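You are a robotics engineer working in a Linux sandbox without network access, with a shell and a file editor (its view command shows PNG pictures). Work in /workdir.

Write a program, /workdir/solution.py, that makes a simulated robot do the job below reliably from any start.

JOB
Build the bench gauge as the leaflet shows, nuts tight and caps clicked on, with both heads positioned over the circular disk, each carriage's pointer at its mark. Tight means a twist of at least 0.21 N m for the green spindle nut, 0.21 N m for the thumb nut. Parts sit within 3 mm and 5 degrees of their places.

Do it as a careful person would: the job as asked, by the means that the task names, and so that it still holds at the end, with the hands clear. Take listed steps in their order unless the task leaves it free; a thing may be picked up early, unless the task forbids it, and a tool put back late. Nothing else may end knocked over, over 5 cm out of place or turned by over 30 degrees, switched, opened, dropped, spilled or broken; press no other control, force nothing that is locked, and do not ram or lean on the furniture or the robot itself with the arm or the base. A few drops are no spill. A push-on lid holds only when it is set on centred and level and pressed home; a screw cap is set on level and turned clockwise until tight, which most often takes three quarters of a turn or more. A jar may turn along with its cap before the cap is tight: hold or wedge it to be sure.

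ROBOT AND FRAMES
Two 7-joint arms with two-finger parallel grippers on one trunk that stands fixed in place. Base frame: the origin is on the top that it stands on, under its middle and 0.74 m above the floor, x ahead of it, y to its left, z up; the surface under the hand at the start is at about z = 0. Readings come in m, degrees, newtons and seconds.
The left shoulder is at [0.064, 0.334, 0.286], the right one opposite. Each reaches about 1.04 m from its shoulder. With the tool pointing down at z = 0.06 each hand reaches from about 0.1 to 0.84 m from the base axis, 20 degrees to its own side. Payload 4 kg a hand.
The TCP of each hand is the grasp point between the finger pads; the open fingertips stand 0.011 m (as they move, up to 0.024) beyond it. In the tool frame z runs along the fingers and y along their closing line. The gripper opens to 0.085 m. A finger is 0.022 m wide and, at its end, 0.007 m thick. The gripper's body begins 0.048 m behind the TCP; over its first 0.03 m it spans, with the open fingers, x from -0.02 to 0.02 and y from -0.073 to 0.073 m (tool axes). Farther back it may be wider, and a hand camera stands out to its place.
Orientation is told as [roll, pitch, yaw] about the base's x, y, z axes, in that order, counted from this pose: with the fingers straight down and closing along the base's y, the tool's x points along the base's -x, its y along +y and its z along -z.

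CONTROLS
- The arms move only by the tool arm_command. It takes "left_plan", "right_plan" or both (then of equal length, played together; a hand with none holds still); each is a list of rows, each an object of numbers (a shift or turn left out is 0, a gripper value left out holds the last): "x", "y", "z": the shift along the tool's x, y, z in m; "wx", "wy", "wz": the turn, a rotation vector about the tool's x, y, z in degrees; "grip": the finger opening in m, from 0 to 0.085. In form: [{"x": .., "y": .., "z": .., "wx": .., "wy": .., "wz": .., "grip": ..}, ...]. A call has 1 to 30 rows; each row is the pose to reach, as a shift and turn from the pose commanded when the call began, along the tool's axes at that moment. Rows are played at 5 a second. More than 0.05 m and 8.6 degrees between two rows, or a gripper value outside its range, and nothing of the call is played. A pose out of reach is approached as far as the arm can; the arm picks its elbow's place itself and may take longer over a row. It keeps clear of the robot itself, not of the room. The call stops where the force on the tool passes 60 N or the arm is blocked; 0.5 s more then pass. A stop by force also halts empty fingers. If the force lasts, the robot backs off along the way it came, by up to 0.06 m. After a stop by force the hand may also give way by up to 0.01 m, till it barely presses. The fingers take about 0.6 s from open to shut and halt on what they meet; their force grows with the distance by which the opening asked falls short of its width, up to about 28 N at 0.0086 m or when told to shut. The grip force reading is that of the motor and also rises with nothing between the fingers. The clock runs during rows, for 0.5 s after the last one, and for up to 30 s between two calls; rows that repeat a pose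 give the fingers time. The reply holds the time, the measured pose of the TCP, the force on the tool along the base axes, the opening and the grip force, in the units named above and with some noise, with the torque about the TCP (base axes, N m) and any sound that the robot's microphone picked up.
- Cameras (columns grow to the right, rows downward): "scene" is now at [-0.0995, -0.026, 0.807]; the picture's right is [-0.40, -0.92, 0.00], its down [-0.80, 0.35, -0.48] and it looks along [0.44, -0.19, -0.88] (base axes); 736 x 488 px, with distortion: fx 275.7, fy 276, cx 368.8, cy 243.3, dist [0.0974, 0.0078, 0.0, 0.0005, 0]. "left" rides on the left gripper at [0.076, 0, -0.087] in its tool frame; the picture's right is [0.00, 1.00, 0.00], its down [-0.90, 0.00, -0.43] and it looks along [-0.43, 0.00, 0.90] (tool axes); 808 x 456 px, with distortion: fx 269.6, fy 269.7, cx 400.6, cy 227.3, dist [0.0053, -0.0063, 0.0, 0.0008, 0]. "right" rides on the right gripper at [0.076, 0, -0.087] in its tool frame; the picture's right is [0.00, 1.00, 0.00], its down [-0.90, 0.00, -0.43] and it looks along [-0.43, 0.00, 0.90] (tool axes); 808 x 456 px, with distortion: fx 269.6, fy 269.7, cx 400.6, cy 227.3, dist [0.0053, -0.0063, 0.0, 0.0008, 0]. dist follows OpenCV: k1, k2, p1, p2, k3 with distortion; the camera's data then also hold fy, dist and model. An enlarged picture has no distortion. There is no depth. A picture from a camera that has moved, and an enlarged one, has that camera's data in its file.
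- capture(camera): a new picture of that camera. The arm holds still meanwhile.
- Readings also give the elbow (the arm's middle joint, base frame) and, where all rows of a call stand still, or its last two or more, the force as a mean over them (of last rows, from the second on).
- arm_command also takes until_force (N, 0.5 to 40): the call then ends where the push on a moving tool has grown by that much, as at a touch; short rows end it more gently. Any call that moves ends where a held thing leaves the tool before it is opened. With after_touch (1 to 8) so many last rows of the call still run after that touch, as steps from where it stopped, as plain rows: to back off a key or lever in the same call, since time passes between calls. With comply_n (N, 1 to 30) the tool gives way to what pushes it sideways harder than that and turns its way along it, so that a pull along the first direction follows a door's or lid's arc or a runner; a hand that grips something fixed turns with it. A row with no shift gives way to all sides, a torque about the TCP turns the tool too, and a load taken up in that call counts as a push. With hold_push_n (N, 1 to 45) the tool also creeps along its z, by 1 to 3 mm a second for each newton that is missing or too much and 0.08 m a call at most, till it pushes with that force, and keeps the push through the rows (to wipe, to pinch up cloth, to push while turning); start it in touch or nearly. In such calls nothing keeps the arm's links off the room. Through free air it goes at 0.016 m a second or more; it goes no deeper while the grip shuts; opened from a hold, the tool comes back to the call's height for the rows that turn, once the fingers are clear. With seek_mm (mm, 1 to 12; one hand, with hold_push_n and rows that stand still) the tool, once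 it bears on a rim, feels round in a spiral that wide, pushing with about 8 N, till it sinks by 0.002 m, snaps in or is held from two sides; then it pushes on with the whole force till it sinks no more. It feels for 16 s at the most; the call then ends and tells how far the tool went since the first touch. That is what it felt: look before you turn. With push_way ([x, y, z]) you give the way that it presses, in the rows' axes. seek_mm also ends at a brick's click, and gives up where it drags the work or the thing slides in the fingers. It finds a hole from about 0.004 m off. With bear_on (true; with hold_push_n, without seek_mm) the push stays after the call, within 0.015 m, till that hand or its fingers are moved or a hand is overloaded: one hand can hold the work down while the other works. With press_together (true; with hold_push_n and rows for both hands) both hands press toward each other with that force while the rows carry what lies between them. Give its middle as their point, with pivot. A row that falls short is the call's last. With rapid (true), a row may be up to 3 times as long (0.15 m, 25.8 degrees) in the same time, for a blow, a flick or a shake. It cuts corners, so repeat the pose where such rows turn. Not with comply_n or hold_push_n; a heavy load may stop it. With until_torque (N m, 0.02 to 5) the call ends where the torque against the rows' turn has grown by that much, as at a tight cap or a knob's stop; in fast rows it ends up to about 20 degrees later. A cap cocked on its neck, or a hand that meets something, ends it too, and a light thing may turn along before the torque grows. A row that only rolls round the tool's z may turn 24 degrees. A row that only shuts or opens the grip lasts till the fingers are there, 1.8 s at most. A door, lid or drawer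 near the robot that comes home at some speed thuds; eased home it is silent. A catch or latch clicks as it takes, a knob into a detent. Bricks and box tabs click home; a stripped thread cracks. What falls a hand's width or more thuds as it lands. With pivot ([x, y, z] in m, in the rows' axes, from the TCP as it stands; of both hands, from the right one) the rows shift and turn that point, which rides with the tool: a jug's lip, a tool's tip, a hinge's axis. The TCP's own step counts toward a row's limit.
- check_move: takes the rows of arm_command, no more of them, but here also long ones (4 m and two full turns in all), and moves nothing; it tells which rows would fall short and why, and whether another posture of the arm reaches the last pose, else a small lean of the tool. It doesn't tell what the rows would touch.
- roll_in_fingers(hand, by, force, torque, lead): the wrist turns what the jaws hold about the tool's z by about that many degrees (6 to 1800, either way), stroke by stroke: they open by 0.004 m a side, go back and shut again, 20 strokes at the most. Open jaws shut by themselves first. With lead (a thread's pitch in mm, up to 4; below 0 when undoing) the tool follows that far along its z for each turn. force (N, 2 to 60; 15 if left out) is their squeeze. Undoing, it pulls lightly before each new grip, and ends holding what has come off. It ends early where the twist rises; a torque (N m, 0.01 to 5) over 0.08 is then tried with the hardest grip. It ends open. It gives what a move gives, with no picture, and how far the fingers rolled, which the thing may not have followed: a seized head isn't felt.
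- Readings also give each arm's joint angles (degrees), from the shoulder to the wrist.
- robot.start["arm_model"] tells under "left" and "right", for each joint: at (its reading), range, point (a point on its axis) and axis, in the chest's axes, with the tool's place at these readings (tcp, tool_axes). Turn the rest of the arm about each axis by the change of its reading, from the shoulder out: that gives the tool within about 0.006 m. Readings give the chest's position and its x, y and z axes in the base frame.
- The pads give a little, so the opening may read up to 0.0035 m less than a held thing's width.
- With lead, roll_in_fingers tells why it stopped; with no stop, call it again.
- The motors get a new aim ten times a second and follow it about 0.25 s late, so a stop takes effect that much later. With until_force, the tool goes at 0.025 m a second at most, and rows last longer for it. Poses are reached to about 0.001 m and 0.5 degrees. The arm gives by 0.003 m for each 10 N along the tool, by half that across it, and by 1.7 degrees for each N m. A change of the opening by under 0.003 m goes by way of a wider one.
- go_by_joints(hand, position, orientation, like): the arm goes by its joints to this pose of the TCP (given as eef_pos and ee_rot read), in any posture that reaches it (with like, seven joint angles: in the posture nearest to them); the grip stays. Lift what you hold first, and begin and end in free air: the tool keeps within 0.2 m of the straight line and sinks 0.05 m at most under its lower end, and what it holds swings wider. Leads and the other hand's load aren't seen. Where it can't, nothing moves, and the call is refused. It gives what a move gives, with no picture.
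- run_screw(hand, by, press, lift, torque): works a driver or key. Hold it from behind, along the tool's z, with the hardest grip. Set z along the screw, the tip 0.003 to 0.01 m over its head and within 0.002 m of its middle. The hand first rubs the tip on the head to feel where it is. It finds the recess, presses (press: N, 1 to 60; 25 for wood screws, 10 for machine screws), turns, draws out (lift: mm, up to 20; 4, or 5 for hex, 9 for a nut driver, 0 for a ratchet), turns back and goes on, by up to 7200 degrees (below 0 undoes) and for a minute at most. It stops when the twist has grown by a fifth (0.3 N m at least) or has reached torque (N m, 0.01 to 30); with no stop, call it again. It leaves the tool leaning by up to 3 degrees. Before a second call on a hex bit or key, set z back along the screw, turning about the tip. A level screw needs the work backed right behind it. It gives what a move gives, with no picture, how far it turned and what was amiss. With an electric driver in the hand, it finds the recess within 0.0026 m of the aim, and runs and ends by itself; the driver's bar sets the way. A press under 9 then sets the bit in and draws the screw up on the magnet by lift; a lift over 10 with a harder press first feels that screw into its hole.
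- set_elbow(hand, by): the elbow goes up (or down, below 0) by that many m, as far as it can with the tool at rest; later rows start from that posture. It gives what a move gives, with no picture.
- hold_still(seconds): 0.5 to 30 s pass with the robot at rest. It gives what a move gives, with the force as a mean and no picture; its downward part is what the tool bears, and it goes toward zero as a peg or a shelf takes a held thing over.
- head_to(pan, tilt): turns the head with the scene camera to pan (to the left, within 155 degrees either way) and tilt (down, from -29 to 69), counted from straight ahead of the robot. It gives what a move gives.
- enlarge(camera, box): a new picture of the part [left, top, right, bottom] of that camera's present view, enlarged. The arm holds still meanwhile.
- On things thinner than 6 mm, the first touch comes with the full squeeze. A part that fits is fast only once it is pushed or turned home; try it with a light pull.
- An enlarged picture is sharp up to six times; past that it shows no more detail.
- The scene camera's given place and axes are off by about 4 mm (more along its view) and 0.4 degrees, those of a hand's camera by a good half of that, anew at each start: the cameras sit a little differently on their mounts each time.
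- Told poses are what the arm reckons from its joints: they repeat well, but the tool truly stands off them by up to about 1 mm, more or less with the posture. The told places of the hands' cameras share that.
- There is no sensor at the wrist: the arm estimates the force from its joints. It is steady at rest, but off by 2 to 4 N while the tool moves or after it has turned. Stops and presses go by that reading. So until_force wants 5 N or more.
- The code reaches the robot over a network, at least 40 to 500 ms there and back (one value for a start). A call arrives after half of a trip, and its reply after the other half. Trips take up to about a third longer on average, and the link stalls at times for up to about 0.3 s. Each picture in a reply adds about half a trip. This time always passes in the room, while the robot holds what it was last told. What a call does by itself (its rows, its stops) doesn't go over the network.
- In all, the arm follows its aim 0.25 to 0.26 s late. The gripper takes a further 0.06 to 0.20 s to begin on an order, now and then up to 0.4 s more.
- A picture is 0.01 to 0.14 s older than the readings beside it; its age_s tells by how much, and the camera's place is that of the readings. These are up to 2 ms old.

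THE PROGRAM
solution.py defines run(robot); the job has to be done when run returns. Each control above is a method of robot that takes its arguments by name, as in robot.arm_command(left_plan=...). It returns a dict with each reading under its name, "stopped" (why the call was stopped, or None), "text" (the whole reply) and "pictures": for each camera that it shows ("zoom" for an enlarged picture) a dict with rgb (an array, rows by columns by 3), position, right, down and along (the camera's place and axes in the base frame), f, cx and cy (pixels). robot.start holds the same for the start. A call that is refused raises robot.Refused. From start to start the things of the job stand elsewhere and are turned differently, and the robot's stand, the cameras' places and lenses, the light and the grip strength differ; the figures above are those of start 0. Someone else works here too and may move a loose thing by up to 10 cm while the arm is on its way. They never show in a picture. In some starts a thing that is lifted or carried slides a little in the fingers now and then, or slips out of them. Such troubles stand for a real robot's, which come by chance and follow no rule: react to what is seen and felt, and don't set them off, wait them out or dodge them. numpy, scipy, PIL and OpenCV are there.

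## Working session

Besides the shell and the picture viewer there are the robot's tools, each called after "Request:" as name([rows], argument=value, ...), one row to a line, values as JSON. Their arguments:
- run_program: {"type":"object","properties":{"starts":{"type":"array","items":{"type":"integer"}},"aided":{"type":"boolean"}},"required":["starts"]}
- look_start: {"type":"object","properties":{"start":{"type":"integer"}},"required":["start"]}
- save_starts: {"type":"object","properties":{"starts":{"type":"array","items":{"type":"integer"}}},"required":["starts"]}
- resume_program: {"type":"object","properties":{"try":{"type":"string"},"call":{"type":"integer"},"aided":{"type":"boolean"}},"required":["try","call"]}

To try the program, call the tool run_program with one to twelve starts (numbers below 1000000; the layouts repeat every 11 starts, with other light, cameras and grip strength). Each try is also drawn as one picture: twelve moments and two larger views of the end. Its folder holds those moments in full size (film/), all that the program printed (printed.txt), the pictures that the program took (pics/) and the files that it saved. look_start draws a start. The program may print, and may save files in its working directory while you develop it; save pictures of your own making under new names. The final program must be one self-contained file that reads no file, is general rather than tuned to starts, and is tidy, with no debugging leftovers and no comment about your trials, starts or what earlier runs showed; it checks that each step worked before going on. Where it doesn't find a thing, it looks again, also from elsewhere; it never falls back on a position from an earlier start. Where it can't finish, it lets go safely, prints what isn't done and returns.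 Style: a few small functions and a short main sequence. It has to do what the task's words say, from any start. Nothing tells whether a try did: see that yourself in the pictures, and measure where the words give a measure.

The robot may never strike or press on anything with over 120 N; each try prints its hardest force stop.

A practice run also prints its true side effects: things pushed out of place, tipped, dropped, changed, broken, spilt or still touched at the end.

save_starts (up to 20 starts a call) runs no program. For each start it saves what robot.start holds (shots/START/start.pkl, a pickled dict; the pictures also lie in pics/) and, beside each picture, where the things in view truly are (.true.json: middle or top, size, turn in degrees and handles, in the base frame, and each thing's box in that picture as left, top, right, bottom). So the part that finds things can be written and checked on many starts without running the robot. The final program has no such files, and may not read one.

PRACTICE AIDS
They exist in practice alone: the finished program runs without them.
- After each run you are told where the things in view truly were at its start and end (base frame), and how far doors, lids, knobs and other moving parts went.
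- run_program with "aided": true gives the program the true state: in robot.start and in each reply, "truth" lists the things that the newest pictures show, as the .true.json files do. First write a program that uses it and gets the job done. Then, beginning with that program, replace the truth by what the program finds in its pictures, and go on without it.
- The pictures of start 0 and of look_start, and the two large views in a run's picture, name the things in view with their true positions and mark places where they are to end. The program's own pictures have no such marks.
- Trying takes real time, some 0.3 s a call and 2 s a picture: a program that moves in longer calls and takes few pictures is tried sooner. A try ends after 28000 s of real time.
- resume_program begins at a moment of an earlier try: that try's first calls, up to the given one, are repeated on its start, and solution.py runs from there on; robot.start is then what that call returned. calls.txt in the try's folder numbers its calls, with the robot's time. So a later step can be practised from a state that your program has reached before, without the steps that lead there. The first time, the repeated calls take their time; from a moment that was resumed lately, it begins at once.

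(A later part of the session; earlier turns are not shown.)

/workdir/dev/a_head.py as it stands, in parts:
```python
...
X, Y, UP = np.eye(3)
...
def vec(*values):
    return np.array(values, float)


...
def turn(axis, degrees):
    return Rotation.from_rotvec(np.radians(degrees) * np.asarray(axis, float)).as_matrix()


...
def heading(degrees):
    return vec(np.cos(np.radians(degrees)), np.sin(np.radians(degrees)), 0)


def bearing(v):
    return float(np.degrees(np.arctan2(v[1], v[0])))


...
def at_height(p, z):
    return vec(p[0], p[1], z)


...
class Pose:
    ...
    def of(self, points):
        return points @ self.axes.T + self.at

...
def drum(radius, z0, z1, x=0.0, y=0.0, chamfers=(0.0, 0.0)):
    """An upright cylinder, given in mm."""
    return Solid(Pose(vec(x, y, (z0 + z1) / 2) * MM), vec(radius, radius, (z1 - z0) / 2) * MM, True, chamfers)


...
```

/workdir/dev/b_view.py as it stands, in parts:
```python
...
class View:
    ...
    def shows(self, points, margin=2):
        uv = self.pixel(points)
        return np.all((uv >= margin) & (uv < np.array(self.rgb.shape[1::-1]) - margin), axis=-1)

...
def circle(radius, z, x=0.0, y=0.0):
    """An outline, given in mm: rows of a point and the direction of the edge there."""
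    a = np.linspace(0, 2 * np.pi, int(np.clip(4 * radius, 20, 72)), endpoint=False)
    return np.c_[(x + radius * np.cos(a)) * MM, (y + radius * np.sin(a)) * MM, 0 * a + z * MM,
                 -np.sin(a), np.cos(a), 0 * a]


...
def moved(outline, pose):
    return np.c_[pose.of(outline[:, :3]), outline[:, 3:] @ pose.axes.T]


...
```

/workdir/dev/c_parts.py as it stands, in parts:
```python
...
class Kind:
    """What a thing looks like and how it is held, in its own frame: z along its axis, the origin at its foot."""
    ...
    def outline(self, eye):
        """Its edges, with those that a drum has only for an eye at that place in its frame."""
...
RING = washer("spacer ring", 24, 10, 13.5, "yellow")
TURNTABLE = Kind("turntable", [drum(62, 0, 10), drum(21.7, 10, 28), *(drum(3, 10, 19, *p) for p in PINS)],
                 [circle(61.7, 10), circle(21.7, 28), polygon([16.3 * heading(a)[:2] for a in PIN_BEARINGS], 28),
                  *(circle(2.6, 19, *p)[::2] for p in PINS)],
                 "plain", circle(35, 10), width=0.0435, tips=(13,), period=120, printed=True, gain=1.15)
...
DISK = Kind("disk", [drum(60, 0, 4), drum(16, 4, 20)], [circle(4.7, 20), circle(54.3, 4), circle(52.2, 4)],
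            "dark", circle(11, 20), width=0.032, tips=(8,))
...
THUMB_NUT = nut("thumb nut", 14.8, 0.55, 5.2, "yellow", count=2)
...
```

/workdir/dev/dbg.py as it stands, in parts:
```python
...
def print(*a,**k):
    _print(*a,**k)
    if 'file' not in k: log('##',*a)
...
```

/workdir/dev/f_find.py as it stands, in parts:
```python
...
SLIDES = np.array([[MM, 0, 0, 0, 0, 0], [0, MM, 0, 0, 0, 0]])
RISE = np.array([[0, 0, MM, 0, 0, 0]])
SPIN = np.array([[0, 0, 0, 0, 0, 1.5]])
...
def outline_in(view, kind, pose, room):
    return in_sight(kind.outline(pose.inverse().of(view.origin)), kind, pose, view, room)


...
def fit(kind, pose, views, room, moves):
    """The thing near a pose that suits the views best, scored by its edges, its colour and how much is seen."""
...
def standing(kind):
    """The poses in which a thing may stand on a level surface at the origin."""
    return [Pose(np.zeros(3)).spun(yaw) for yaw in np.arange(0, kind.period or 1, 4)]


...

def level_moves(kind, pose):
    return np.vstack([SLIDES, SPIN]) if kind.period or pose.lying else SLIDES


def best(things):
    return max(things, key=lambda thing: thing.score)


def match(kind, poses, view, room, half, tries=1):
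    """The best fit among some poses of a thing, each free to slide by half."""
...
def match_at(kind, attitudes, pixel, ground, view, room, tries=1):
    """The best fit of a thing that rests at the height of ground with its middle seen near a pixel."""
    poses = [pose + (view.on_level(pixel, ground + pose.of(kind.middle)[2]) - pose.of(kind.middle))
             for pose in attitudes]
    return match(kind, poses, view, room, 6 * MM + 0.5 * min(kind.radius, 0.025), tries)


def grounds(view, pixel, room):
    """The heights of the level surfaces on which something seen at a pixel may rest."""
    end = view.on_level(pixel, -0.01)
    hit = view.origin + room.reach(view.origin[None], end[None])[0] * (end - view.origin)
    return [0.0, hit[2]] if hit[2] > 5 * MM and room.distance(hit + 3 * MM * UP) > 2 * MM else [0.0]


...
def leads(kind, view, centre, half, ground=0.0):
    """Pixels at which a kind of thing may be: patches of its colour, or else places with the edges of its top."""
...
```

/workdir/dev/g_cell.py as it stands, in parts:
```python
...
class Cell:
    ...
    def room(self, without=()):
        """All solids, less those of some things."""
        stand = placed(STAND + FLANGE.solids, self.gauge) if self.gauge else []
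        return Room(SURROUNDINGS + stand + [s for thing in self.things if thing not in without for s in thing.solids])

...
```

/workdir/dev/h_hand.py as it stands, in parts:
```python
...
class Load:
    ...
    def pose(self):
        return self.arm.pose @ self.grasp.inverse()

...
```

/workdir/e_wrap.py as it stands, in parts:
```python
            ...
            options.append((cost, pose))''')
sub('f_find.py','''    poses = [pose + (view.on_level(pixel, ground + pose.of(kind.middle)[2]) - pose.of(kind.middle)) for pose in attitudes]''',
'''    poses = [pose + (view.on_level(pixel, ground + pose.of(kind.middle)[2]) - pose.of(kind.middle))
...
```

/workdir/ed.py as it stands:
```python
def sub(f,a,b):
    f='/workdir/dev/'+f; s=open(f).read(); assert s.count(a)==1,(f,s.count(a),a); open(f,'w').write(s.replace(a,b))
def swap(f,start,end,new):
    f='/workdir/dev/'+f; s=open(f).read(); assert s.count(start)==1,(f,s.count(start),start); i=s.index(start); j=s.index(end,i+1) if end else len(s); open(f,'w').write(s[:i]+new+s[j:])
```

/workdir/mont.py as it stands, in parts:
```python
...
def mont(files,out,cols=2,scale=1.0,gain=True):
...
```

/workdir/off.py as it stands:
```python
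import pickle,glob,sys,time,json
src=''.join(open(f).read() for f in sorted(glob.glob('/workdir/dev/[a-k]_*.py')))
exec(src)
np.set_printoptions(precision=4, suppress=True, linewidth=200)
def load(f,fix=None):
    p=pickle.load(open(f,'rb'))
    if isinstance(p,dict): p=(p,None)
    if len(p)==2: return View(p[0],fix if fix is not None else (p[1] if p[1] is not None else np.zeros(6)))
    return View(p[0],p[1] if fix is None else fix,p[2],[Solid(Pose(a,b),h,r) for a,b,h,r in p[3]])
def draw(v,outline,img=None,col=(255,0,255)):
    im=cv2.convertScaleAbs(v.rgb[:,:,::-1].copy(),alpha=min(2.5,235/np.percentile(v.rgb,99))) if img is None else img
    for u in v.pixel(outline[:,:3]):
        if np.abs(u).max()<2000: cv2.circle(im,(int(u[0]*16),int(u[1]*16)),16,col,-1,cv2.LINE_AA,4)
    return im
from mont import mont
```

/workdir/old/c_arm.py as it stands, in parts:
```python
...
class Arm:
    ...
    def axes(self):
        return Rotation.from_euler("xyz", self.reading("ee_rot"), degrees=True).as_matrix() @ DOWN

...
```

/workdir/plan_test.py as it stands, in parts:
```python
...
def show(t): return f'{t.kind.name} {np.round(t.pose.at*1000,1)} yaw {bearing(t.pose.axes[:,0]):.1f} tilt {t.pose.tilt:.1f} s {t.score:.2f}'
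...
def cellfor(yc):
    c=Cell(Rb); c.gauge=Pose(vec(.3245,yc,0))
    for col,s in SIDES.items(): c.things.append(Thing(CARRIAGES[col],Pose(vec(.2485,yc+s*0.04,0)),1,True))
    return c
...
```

View /workdir/view/m.png

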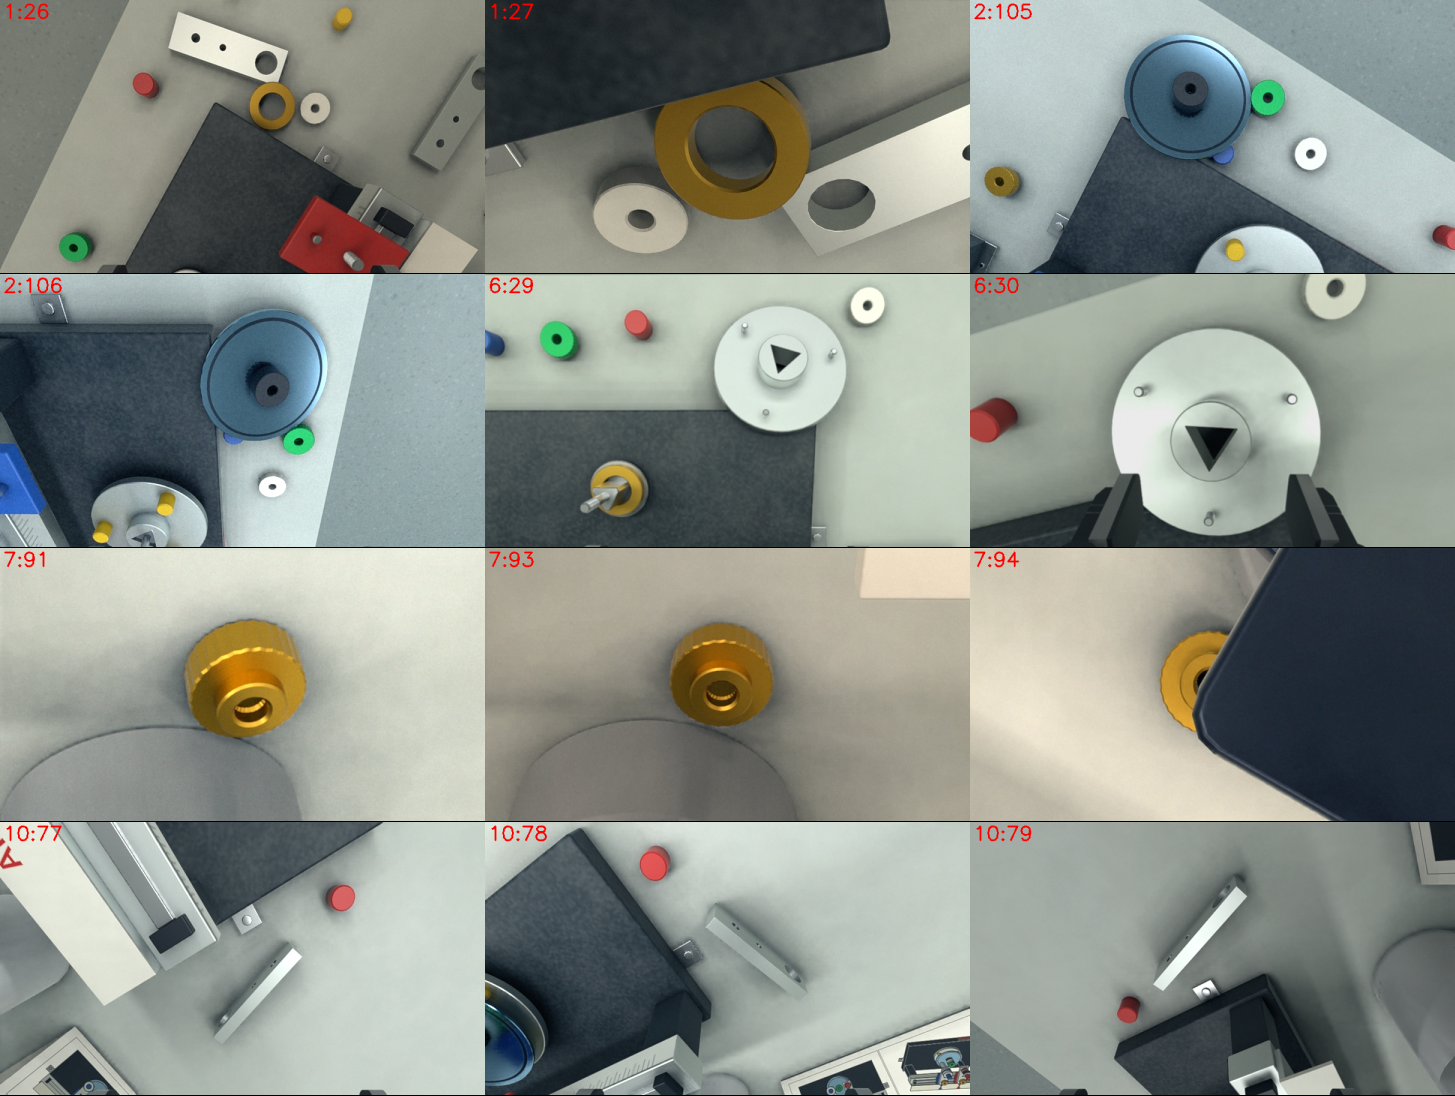

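```bash
cd /workdir; cat > e2.py <<'EOF'
exec(open('ed.py').read())
sub('f_find.py','''def level_moves(kind, pose):
    return np.vstack([SLIDES, SPIN]) if kind.period or pose.lying else SLIDES
''','''def leaning(kind, yaw, tilt):
    """The poses in which it may rest there with one side raised on something."""
    poses = [Pose(np.zeros(3), turn(heading(way), tilt) @ turn(UP, yaw)) for way in range(0, 360, 30)]
    return [pose + -pose.of(kind.skin)[:, 2].min() * UP for pose in poses]


def level_moves(kind, pose):
    return np.vstack([SLIDES, SPIN]) if kind.period or pose.lying else SLIDES


def free_moves(kind, pose):
    tilts = np.c_[np.zeros((2, 3)), pose.axes.T[:2] * 0.08 / kind.size]
    return np.vstack([SLIDES, RISE, tilts, SPIN][:3 + bool(kind.period)])
''')
sub('f_find.py','''def grounds(view, pixel, room):''','''def propped(thing, views, room):
    """The best fit of a flat thing, near where it seems to be, as resting aslant on something."""
    kind, yaw, pixel = thing.kind, bearing(thing.pose.axes[:, 0]), views[0].pixel(thing.middle)
    starts = [match_at(kind, leaning(kind, yaw, tilt), pixel, ground, views[0], room)
              for tilt, ground in ((7, 0), (14, 0), (22, 0), (32, 0), (3, 0.01), (10, 0.01), (3, 0.022), (10, 0.022))]
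    starts.sort(key=lambda start: -start.score)
    return best(fit(kind, start.pose, views, room, free_moves(kind, start.pose)) for start in starts[:3])


def grounds(view, pixel, room):''')
EOF
python e2.py
cat > p1.py <<'EOF'
exec(open('plan_test.py').read().split("if __name__")[0])
def V(d,n): return load(f'runs/{d}/v{n:03d}.pkl')
def centre(d,n): return pickle.load(open(f'runs/{d}/v{n:03d}.pkl','rb'))[4]
ims=[]
for d,yc,kind,ns in (('034_start1',-.22,RING,(26,27)),('034_start2',-.27,DISK,(105,106,107)),('034_start6',-.22,TURNTABLE,(29,30))):
    c=cellfor(yc); room=c.room()
    for n in ns:
        v=V(d,n); p=centre(d,n); t0=time.time()
        for px in leads(kind,v,at_height(p,0),0.2 if n not in (27,30) else 0.03):
            s=match_at(kind,standing(kind),px,0,v,room); t1=time.time(); q=propped(s,[v],room)
            print(d,n,show(s),'->',show(q),np.round(q.pose.of(kind.height/2*UP)*1000),round(time.time()-t1,1))
EOF
python p1.py
cat > p2.py <<'EOF'
exec(open('plan_test.py').read().split("if __name__")[0])
def V(d,n): return load(f'runs/{d}/v{n:03d}.pkl')
c=cellfor(-.22); room=c.room(); ims=[]
for n in (85,88,91,93,94):
    v=V('034_start7',n); print(n,'eye',np.round(v.origin*1000),'dir',np.round(v.axes[:,2],2))
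    for ps in ([Pose(vec(.069,-.023,0))],[Pose(vec(.069,-.023,.015),turn(Y,180))]):
        t=match(THUMB_NUT,ps,v,room,0.008); print('   ',show(t))
    ims.append(draw(v,moved(outline_in(v,THUMB_NUT,t.pose,room)[0],t.pose)))
for d,n in (('034_start0',0),):
    pass
mont(ims[1:],'view/m.png',2,0.8,gain=False)
EOF
python p2.py; grep -n -B4 "^take head bracket" runs/034_start0/log.txt | grep "look\|take" | cut -c1-90
```

```text
034_start1 26 spacer ring [ 348.8 -437.8    0. ] yaw 0.0 tilt 0.0 s 0.72 -> spacer ring [ 348.9 -439.4    3.5] yaw -0.0 tilt 15.0 s 0.78 [ 349. -438.    8.] 0.7
034_start1 26 spacer ring [ 325.8 -546.6    0. ] yaw 0.0 tilt 0.0 s 0.04 -> spacer ring [ 340.7 -546.9   14.8] yaw -27.9 tilt 51.8 s 0.13 [ 337. -547.   18.] 0.8
034_start1 27 spacer ring [ 347.3 -439.4    0. ] yaw 0.0 tilt 0.0 s 0.30 -> spacer ring [ 349.2 -439.4    6.7] yaw 0.7 tilt 12.3 s 0.53 [ 349. -438.   12.] 0.9
034_start2 105 disk [ 482.9 -190.6    0. ] yaw 0.0 tilt 0.0 s 0.07 -> disk [ 489.1 -193.1   -9.6] yaw 0.7 tilt 13.7 s 0.14 [ 487. -192.    0.] 1.0
034_start2 105 disk [ 445.4 -126.     0. ] yaw 0.0 tilt 0.0 s 0.32 -> disk [ 446.1 -125.5   16. ] yaw 0.7 tilt 16.5 s 0.72 [ 449. -125.   26.] 1.0
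034_start2 105 disk [ 459.1 -253.5    0. ] yaw 0.0 tilt 0.0 s 0.07 -> disk [ 458.5 -257.2  -10.6] yaw -0.5 tilt 7.3 s 0.14 [ 460. -257.   -1.] 1.1
034_start2 106 disk [ 483.  -187.2    0. ] yaw 0.0 tilt 0.0 s 0.06 -> disk [ 482.8 -189.2   -3.4] yaw -0.2 tilt 2.5 s 0.09 [ 483. -189.    7.] 1.1
034_start2 106 disk [ 459.7 -247.4    0. ] yaw 0.0 tilt 0.0 s 0.08 -> disk [ 458.2 -235.3   27.4] yaw 6.3 tilt 33.5 s 0.13 [ 458. -230.   36.] 1.2
034_start2 106 disk [ 444.4 -122.8    0. ] yaw 0.0 tilt 0.0 s 0.28 -> disk [ 446.  -125.8   15.8] yaw -0.0 tilt 16.2 s 0.68 [ 449. -126.   25.] 1.0
034_start2 107 disk [ 485.9 -190.     0. ] yaw 0.0 tilt 0.0 s 0.26 -> disk [ 484.3 -192.    -2.9] yaw 0.1 tilt 5.5 s 0.42 [ 485. -191.    7.] 1.1
034_start2 107 disk [ 465.  -253.4    0. ] yaw 0.0 tilt 0.0 s 0.05 -> disk [ 467.3 -242.1   26.3] yaw 3.5 tilt 32.2 s 0.12 [ 473. -243.   35.] 1.2
034_start2 107 disk [ 441.3 -122.1    0. ] yaw 0.0 tilt 0.0 s 0.36 -> disk [ 445.3 -125.3   15.7] yaw -0.5 tilt 16.4 s 0.74 [ 448. -125.   25.] 1.0
034_start6 29 turntable [ 446.8 -375.5    0. ] yaw 44.5 tilt 0.0 s 0.45 -> turntable [ 435.9 -373.4   16.8] yaw 44.3 tilt 18.2 s 0.70 [ 440. -373.   30.] 0.8
034_start6 29 turntable [ 435.4 -372.2    0. ] yaw 3.5 tilt 0.0 s 0.29 -> turntable [ 435.8 -373.3   17.1] yaw 44.2 tilt 18.3 s 0.70 [ 440. -373.   30.] 1.1
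034_start6 29 turntable [ 342.3 -186.8    0. ] yaw 57.5 tilt 0.0 s 0.10 -> turntable [ 327.2 -210.6   15.1] yaw 61.9 tilt 16.3 s 0.09 [ 328. -214.   29.] 0.9
034_start6 30 turntable [ 438.2 -371.4    0. ] yaw 50.7 tilt 0.0 s 0.33 -> turntable [ 434.9 -372.8   18.3] yaw 43.7 tilt 17.3 s 0.84 [ 439. -373.   32.] 1.0
034_start6 30 turntable [ 432.6 -388.7    0. ] yaw 113.9 tilt 0.0 s 0.16 -> turntable [ 434.9 -372.8   18.3] yaw 122.7 tilt 17.2 s 0.59 [ 439. -373.   32.] 1.0
034_start6 30 turntable [ 429.8 -353.5    0. ] yaw 100.3 tilt 0.0 s 0.16 -> turntable [ 434.9 -372.8   18.4] yaw 102.0 tilt 17.1 s 0.60 [ 439. -373.   32.] 1.0
85 eye [ 58.  16. 225.] dir [-0.08 -0.17 -0.98]
    thumb nut [ 61.7 -28.3   0. ] yaw 0.0 tilt 0.0 s 0.02
    thumb nut [ 66. -29.  15.] yaw 180.0 tilt 180.0 s 0.02
88 eye [ 58.  49. 217.] dir [-0.04 -0.19 -0.98]
    thumb nut [ 74.2 -20.4   0. ] yaw 0.0 tilt 0.0 s 0.03
    thumb nut [ 74.8 -14.3  15. ] yaw 180.0 tilt 180.0 s 0.03
91 eye [188.  14. 129.] dir [-0.89 -0.17 -0.43]
    thumb nut [ 73.3 -22.    0. ] yaw 0.0 tilt 0.0 s 0.40
    thumb nut [ 68.7 -22.9  15. ] yaw 180.0 tilt 180.0 s 0.53
93 eye [199. -23. 207.] dir [-0.65 -0.   -0.76]
    thumb nut [ 72.1 -21.8   0. ] yaw 0.0 tilt 0.0 s 0.51
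    thumb nut [ 68.6 -22.   15. ] yaw 180.0 tilt 180.0 s 0.50
94 eye [ 57. -29. 246.] dir [ 0.16  0.1  -0.98]
    thumb nut [ 69.4 -21.8   0. ] yaw 0.0 tilt 0.0 s 0.20
    thumb nut [ 69.5 -22.1  15. ] yaw 180.0 tilt 180.0 s 0.16
458-421 r look 60
459:take head bracket [ 253.7 -648.7    0. ] yaw -39.3 tilt 0.0 s 0.76 was head bracket [ 
484-447 r look 63
485:take head bracket [ 332.1 -547.8    0. ] yaw -90.4 tilt 0.0 s 0.83 was head bracket [ 
520-482 r look 67
521:take head bracket [ 140.9 -438.5    0. ] yaw -1.5 tilt 0.0 s 0.73 was head bracket [ 1
547-509 r look 70
548:take head bracket [ 231.3 -462.6    0. ] yaw 36.3 tilt 0.0 s 0.73 was head bracket [ 2
584-545 r look 76
587-548 r look 77
588:take head bracket [ 283.3 -210.8  160. ] yaw -0.1 tilt 8.7 s 0.83 was head bracket [ 2
```

View /workdir/view/m.png

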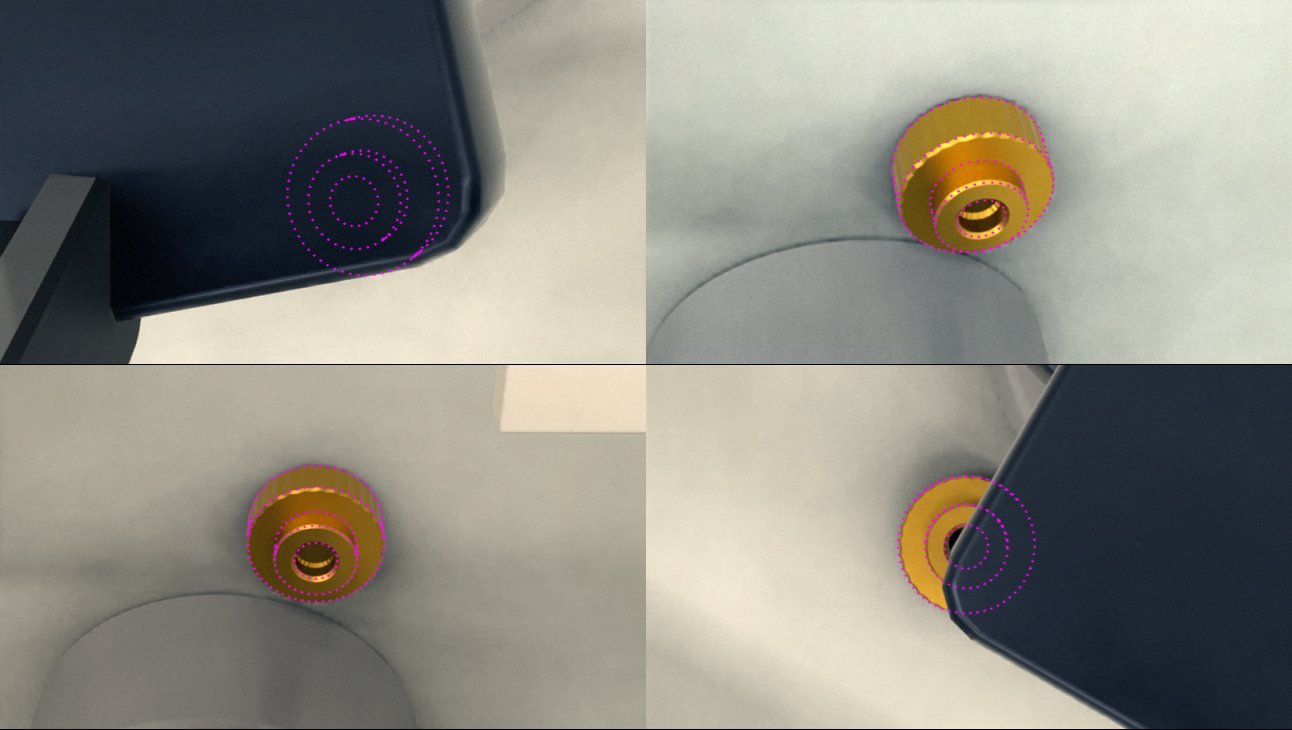

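```bash
cd /workdir; cat > p3.py <<'EOF'
exec(open('plan_test.py').read().split("if __name__")[0])
def V(d,n): return load(f'runs/{d}/v{n:03d}.pkl')
ims=[]; d='034_start7'
K=Kind('t',[drum(52,0,120),drum(20,120,400)],[],'dark',circle(1,1))
for n in range(1,110):
    v=V(d,n)
    if v.shows(vec(0.04,0,0.13)[None],20)[0] and (v.axes[:,2]@(vec(0.04,0,0.13)-v.origin))>0.03:
        print(n,np.round(v.origin*1000)); im=draw(v,K.outline(v.origin)); cv2.putText(im,str(n),(5,30),0,1.1,(0,0,255),2); ims.append(im)
mont(ims[:6],'view/m.png',2,0.85,gain=False)
mont([draw(V('034_start0',n),np.zeros((0,6))) for n in (60,63,67,70)],'view/b.png',2,0.85,gain=False)
EOF
python p3.py
```

```text
2 [ 357. -291.  387.]
13 [ 155. -171.  408.]
74 [ 376. -263.  296.]
87 [ 81. -38. 356.]
90 [ 78. -38. 357.]
96 [ 79. -39. 356.]
99 [ 78. -39. 357.]
109 [ 154. -170.  410.]
```

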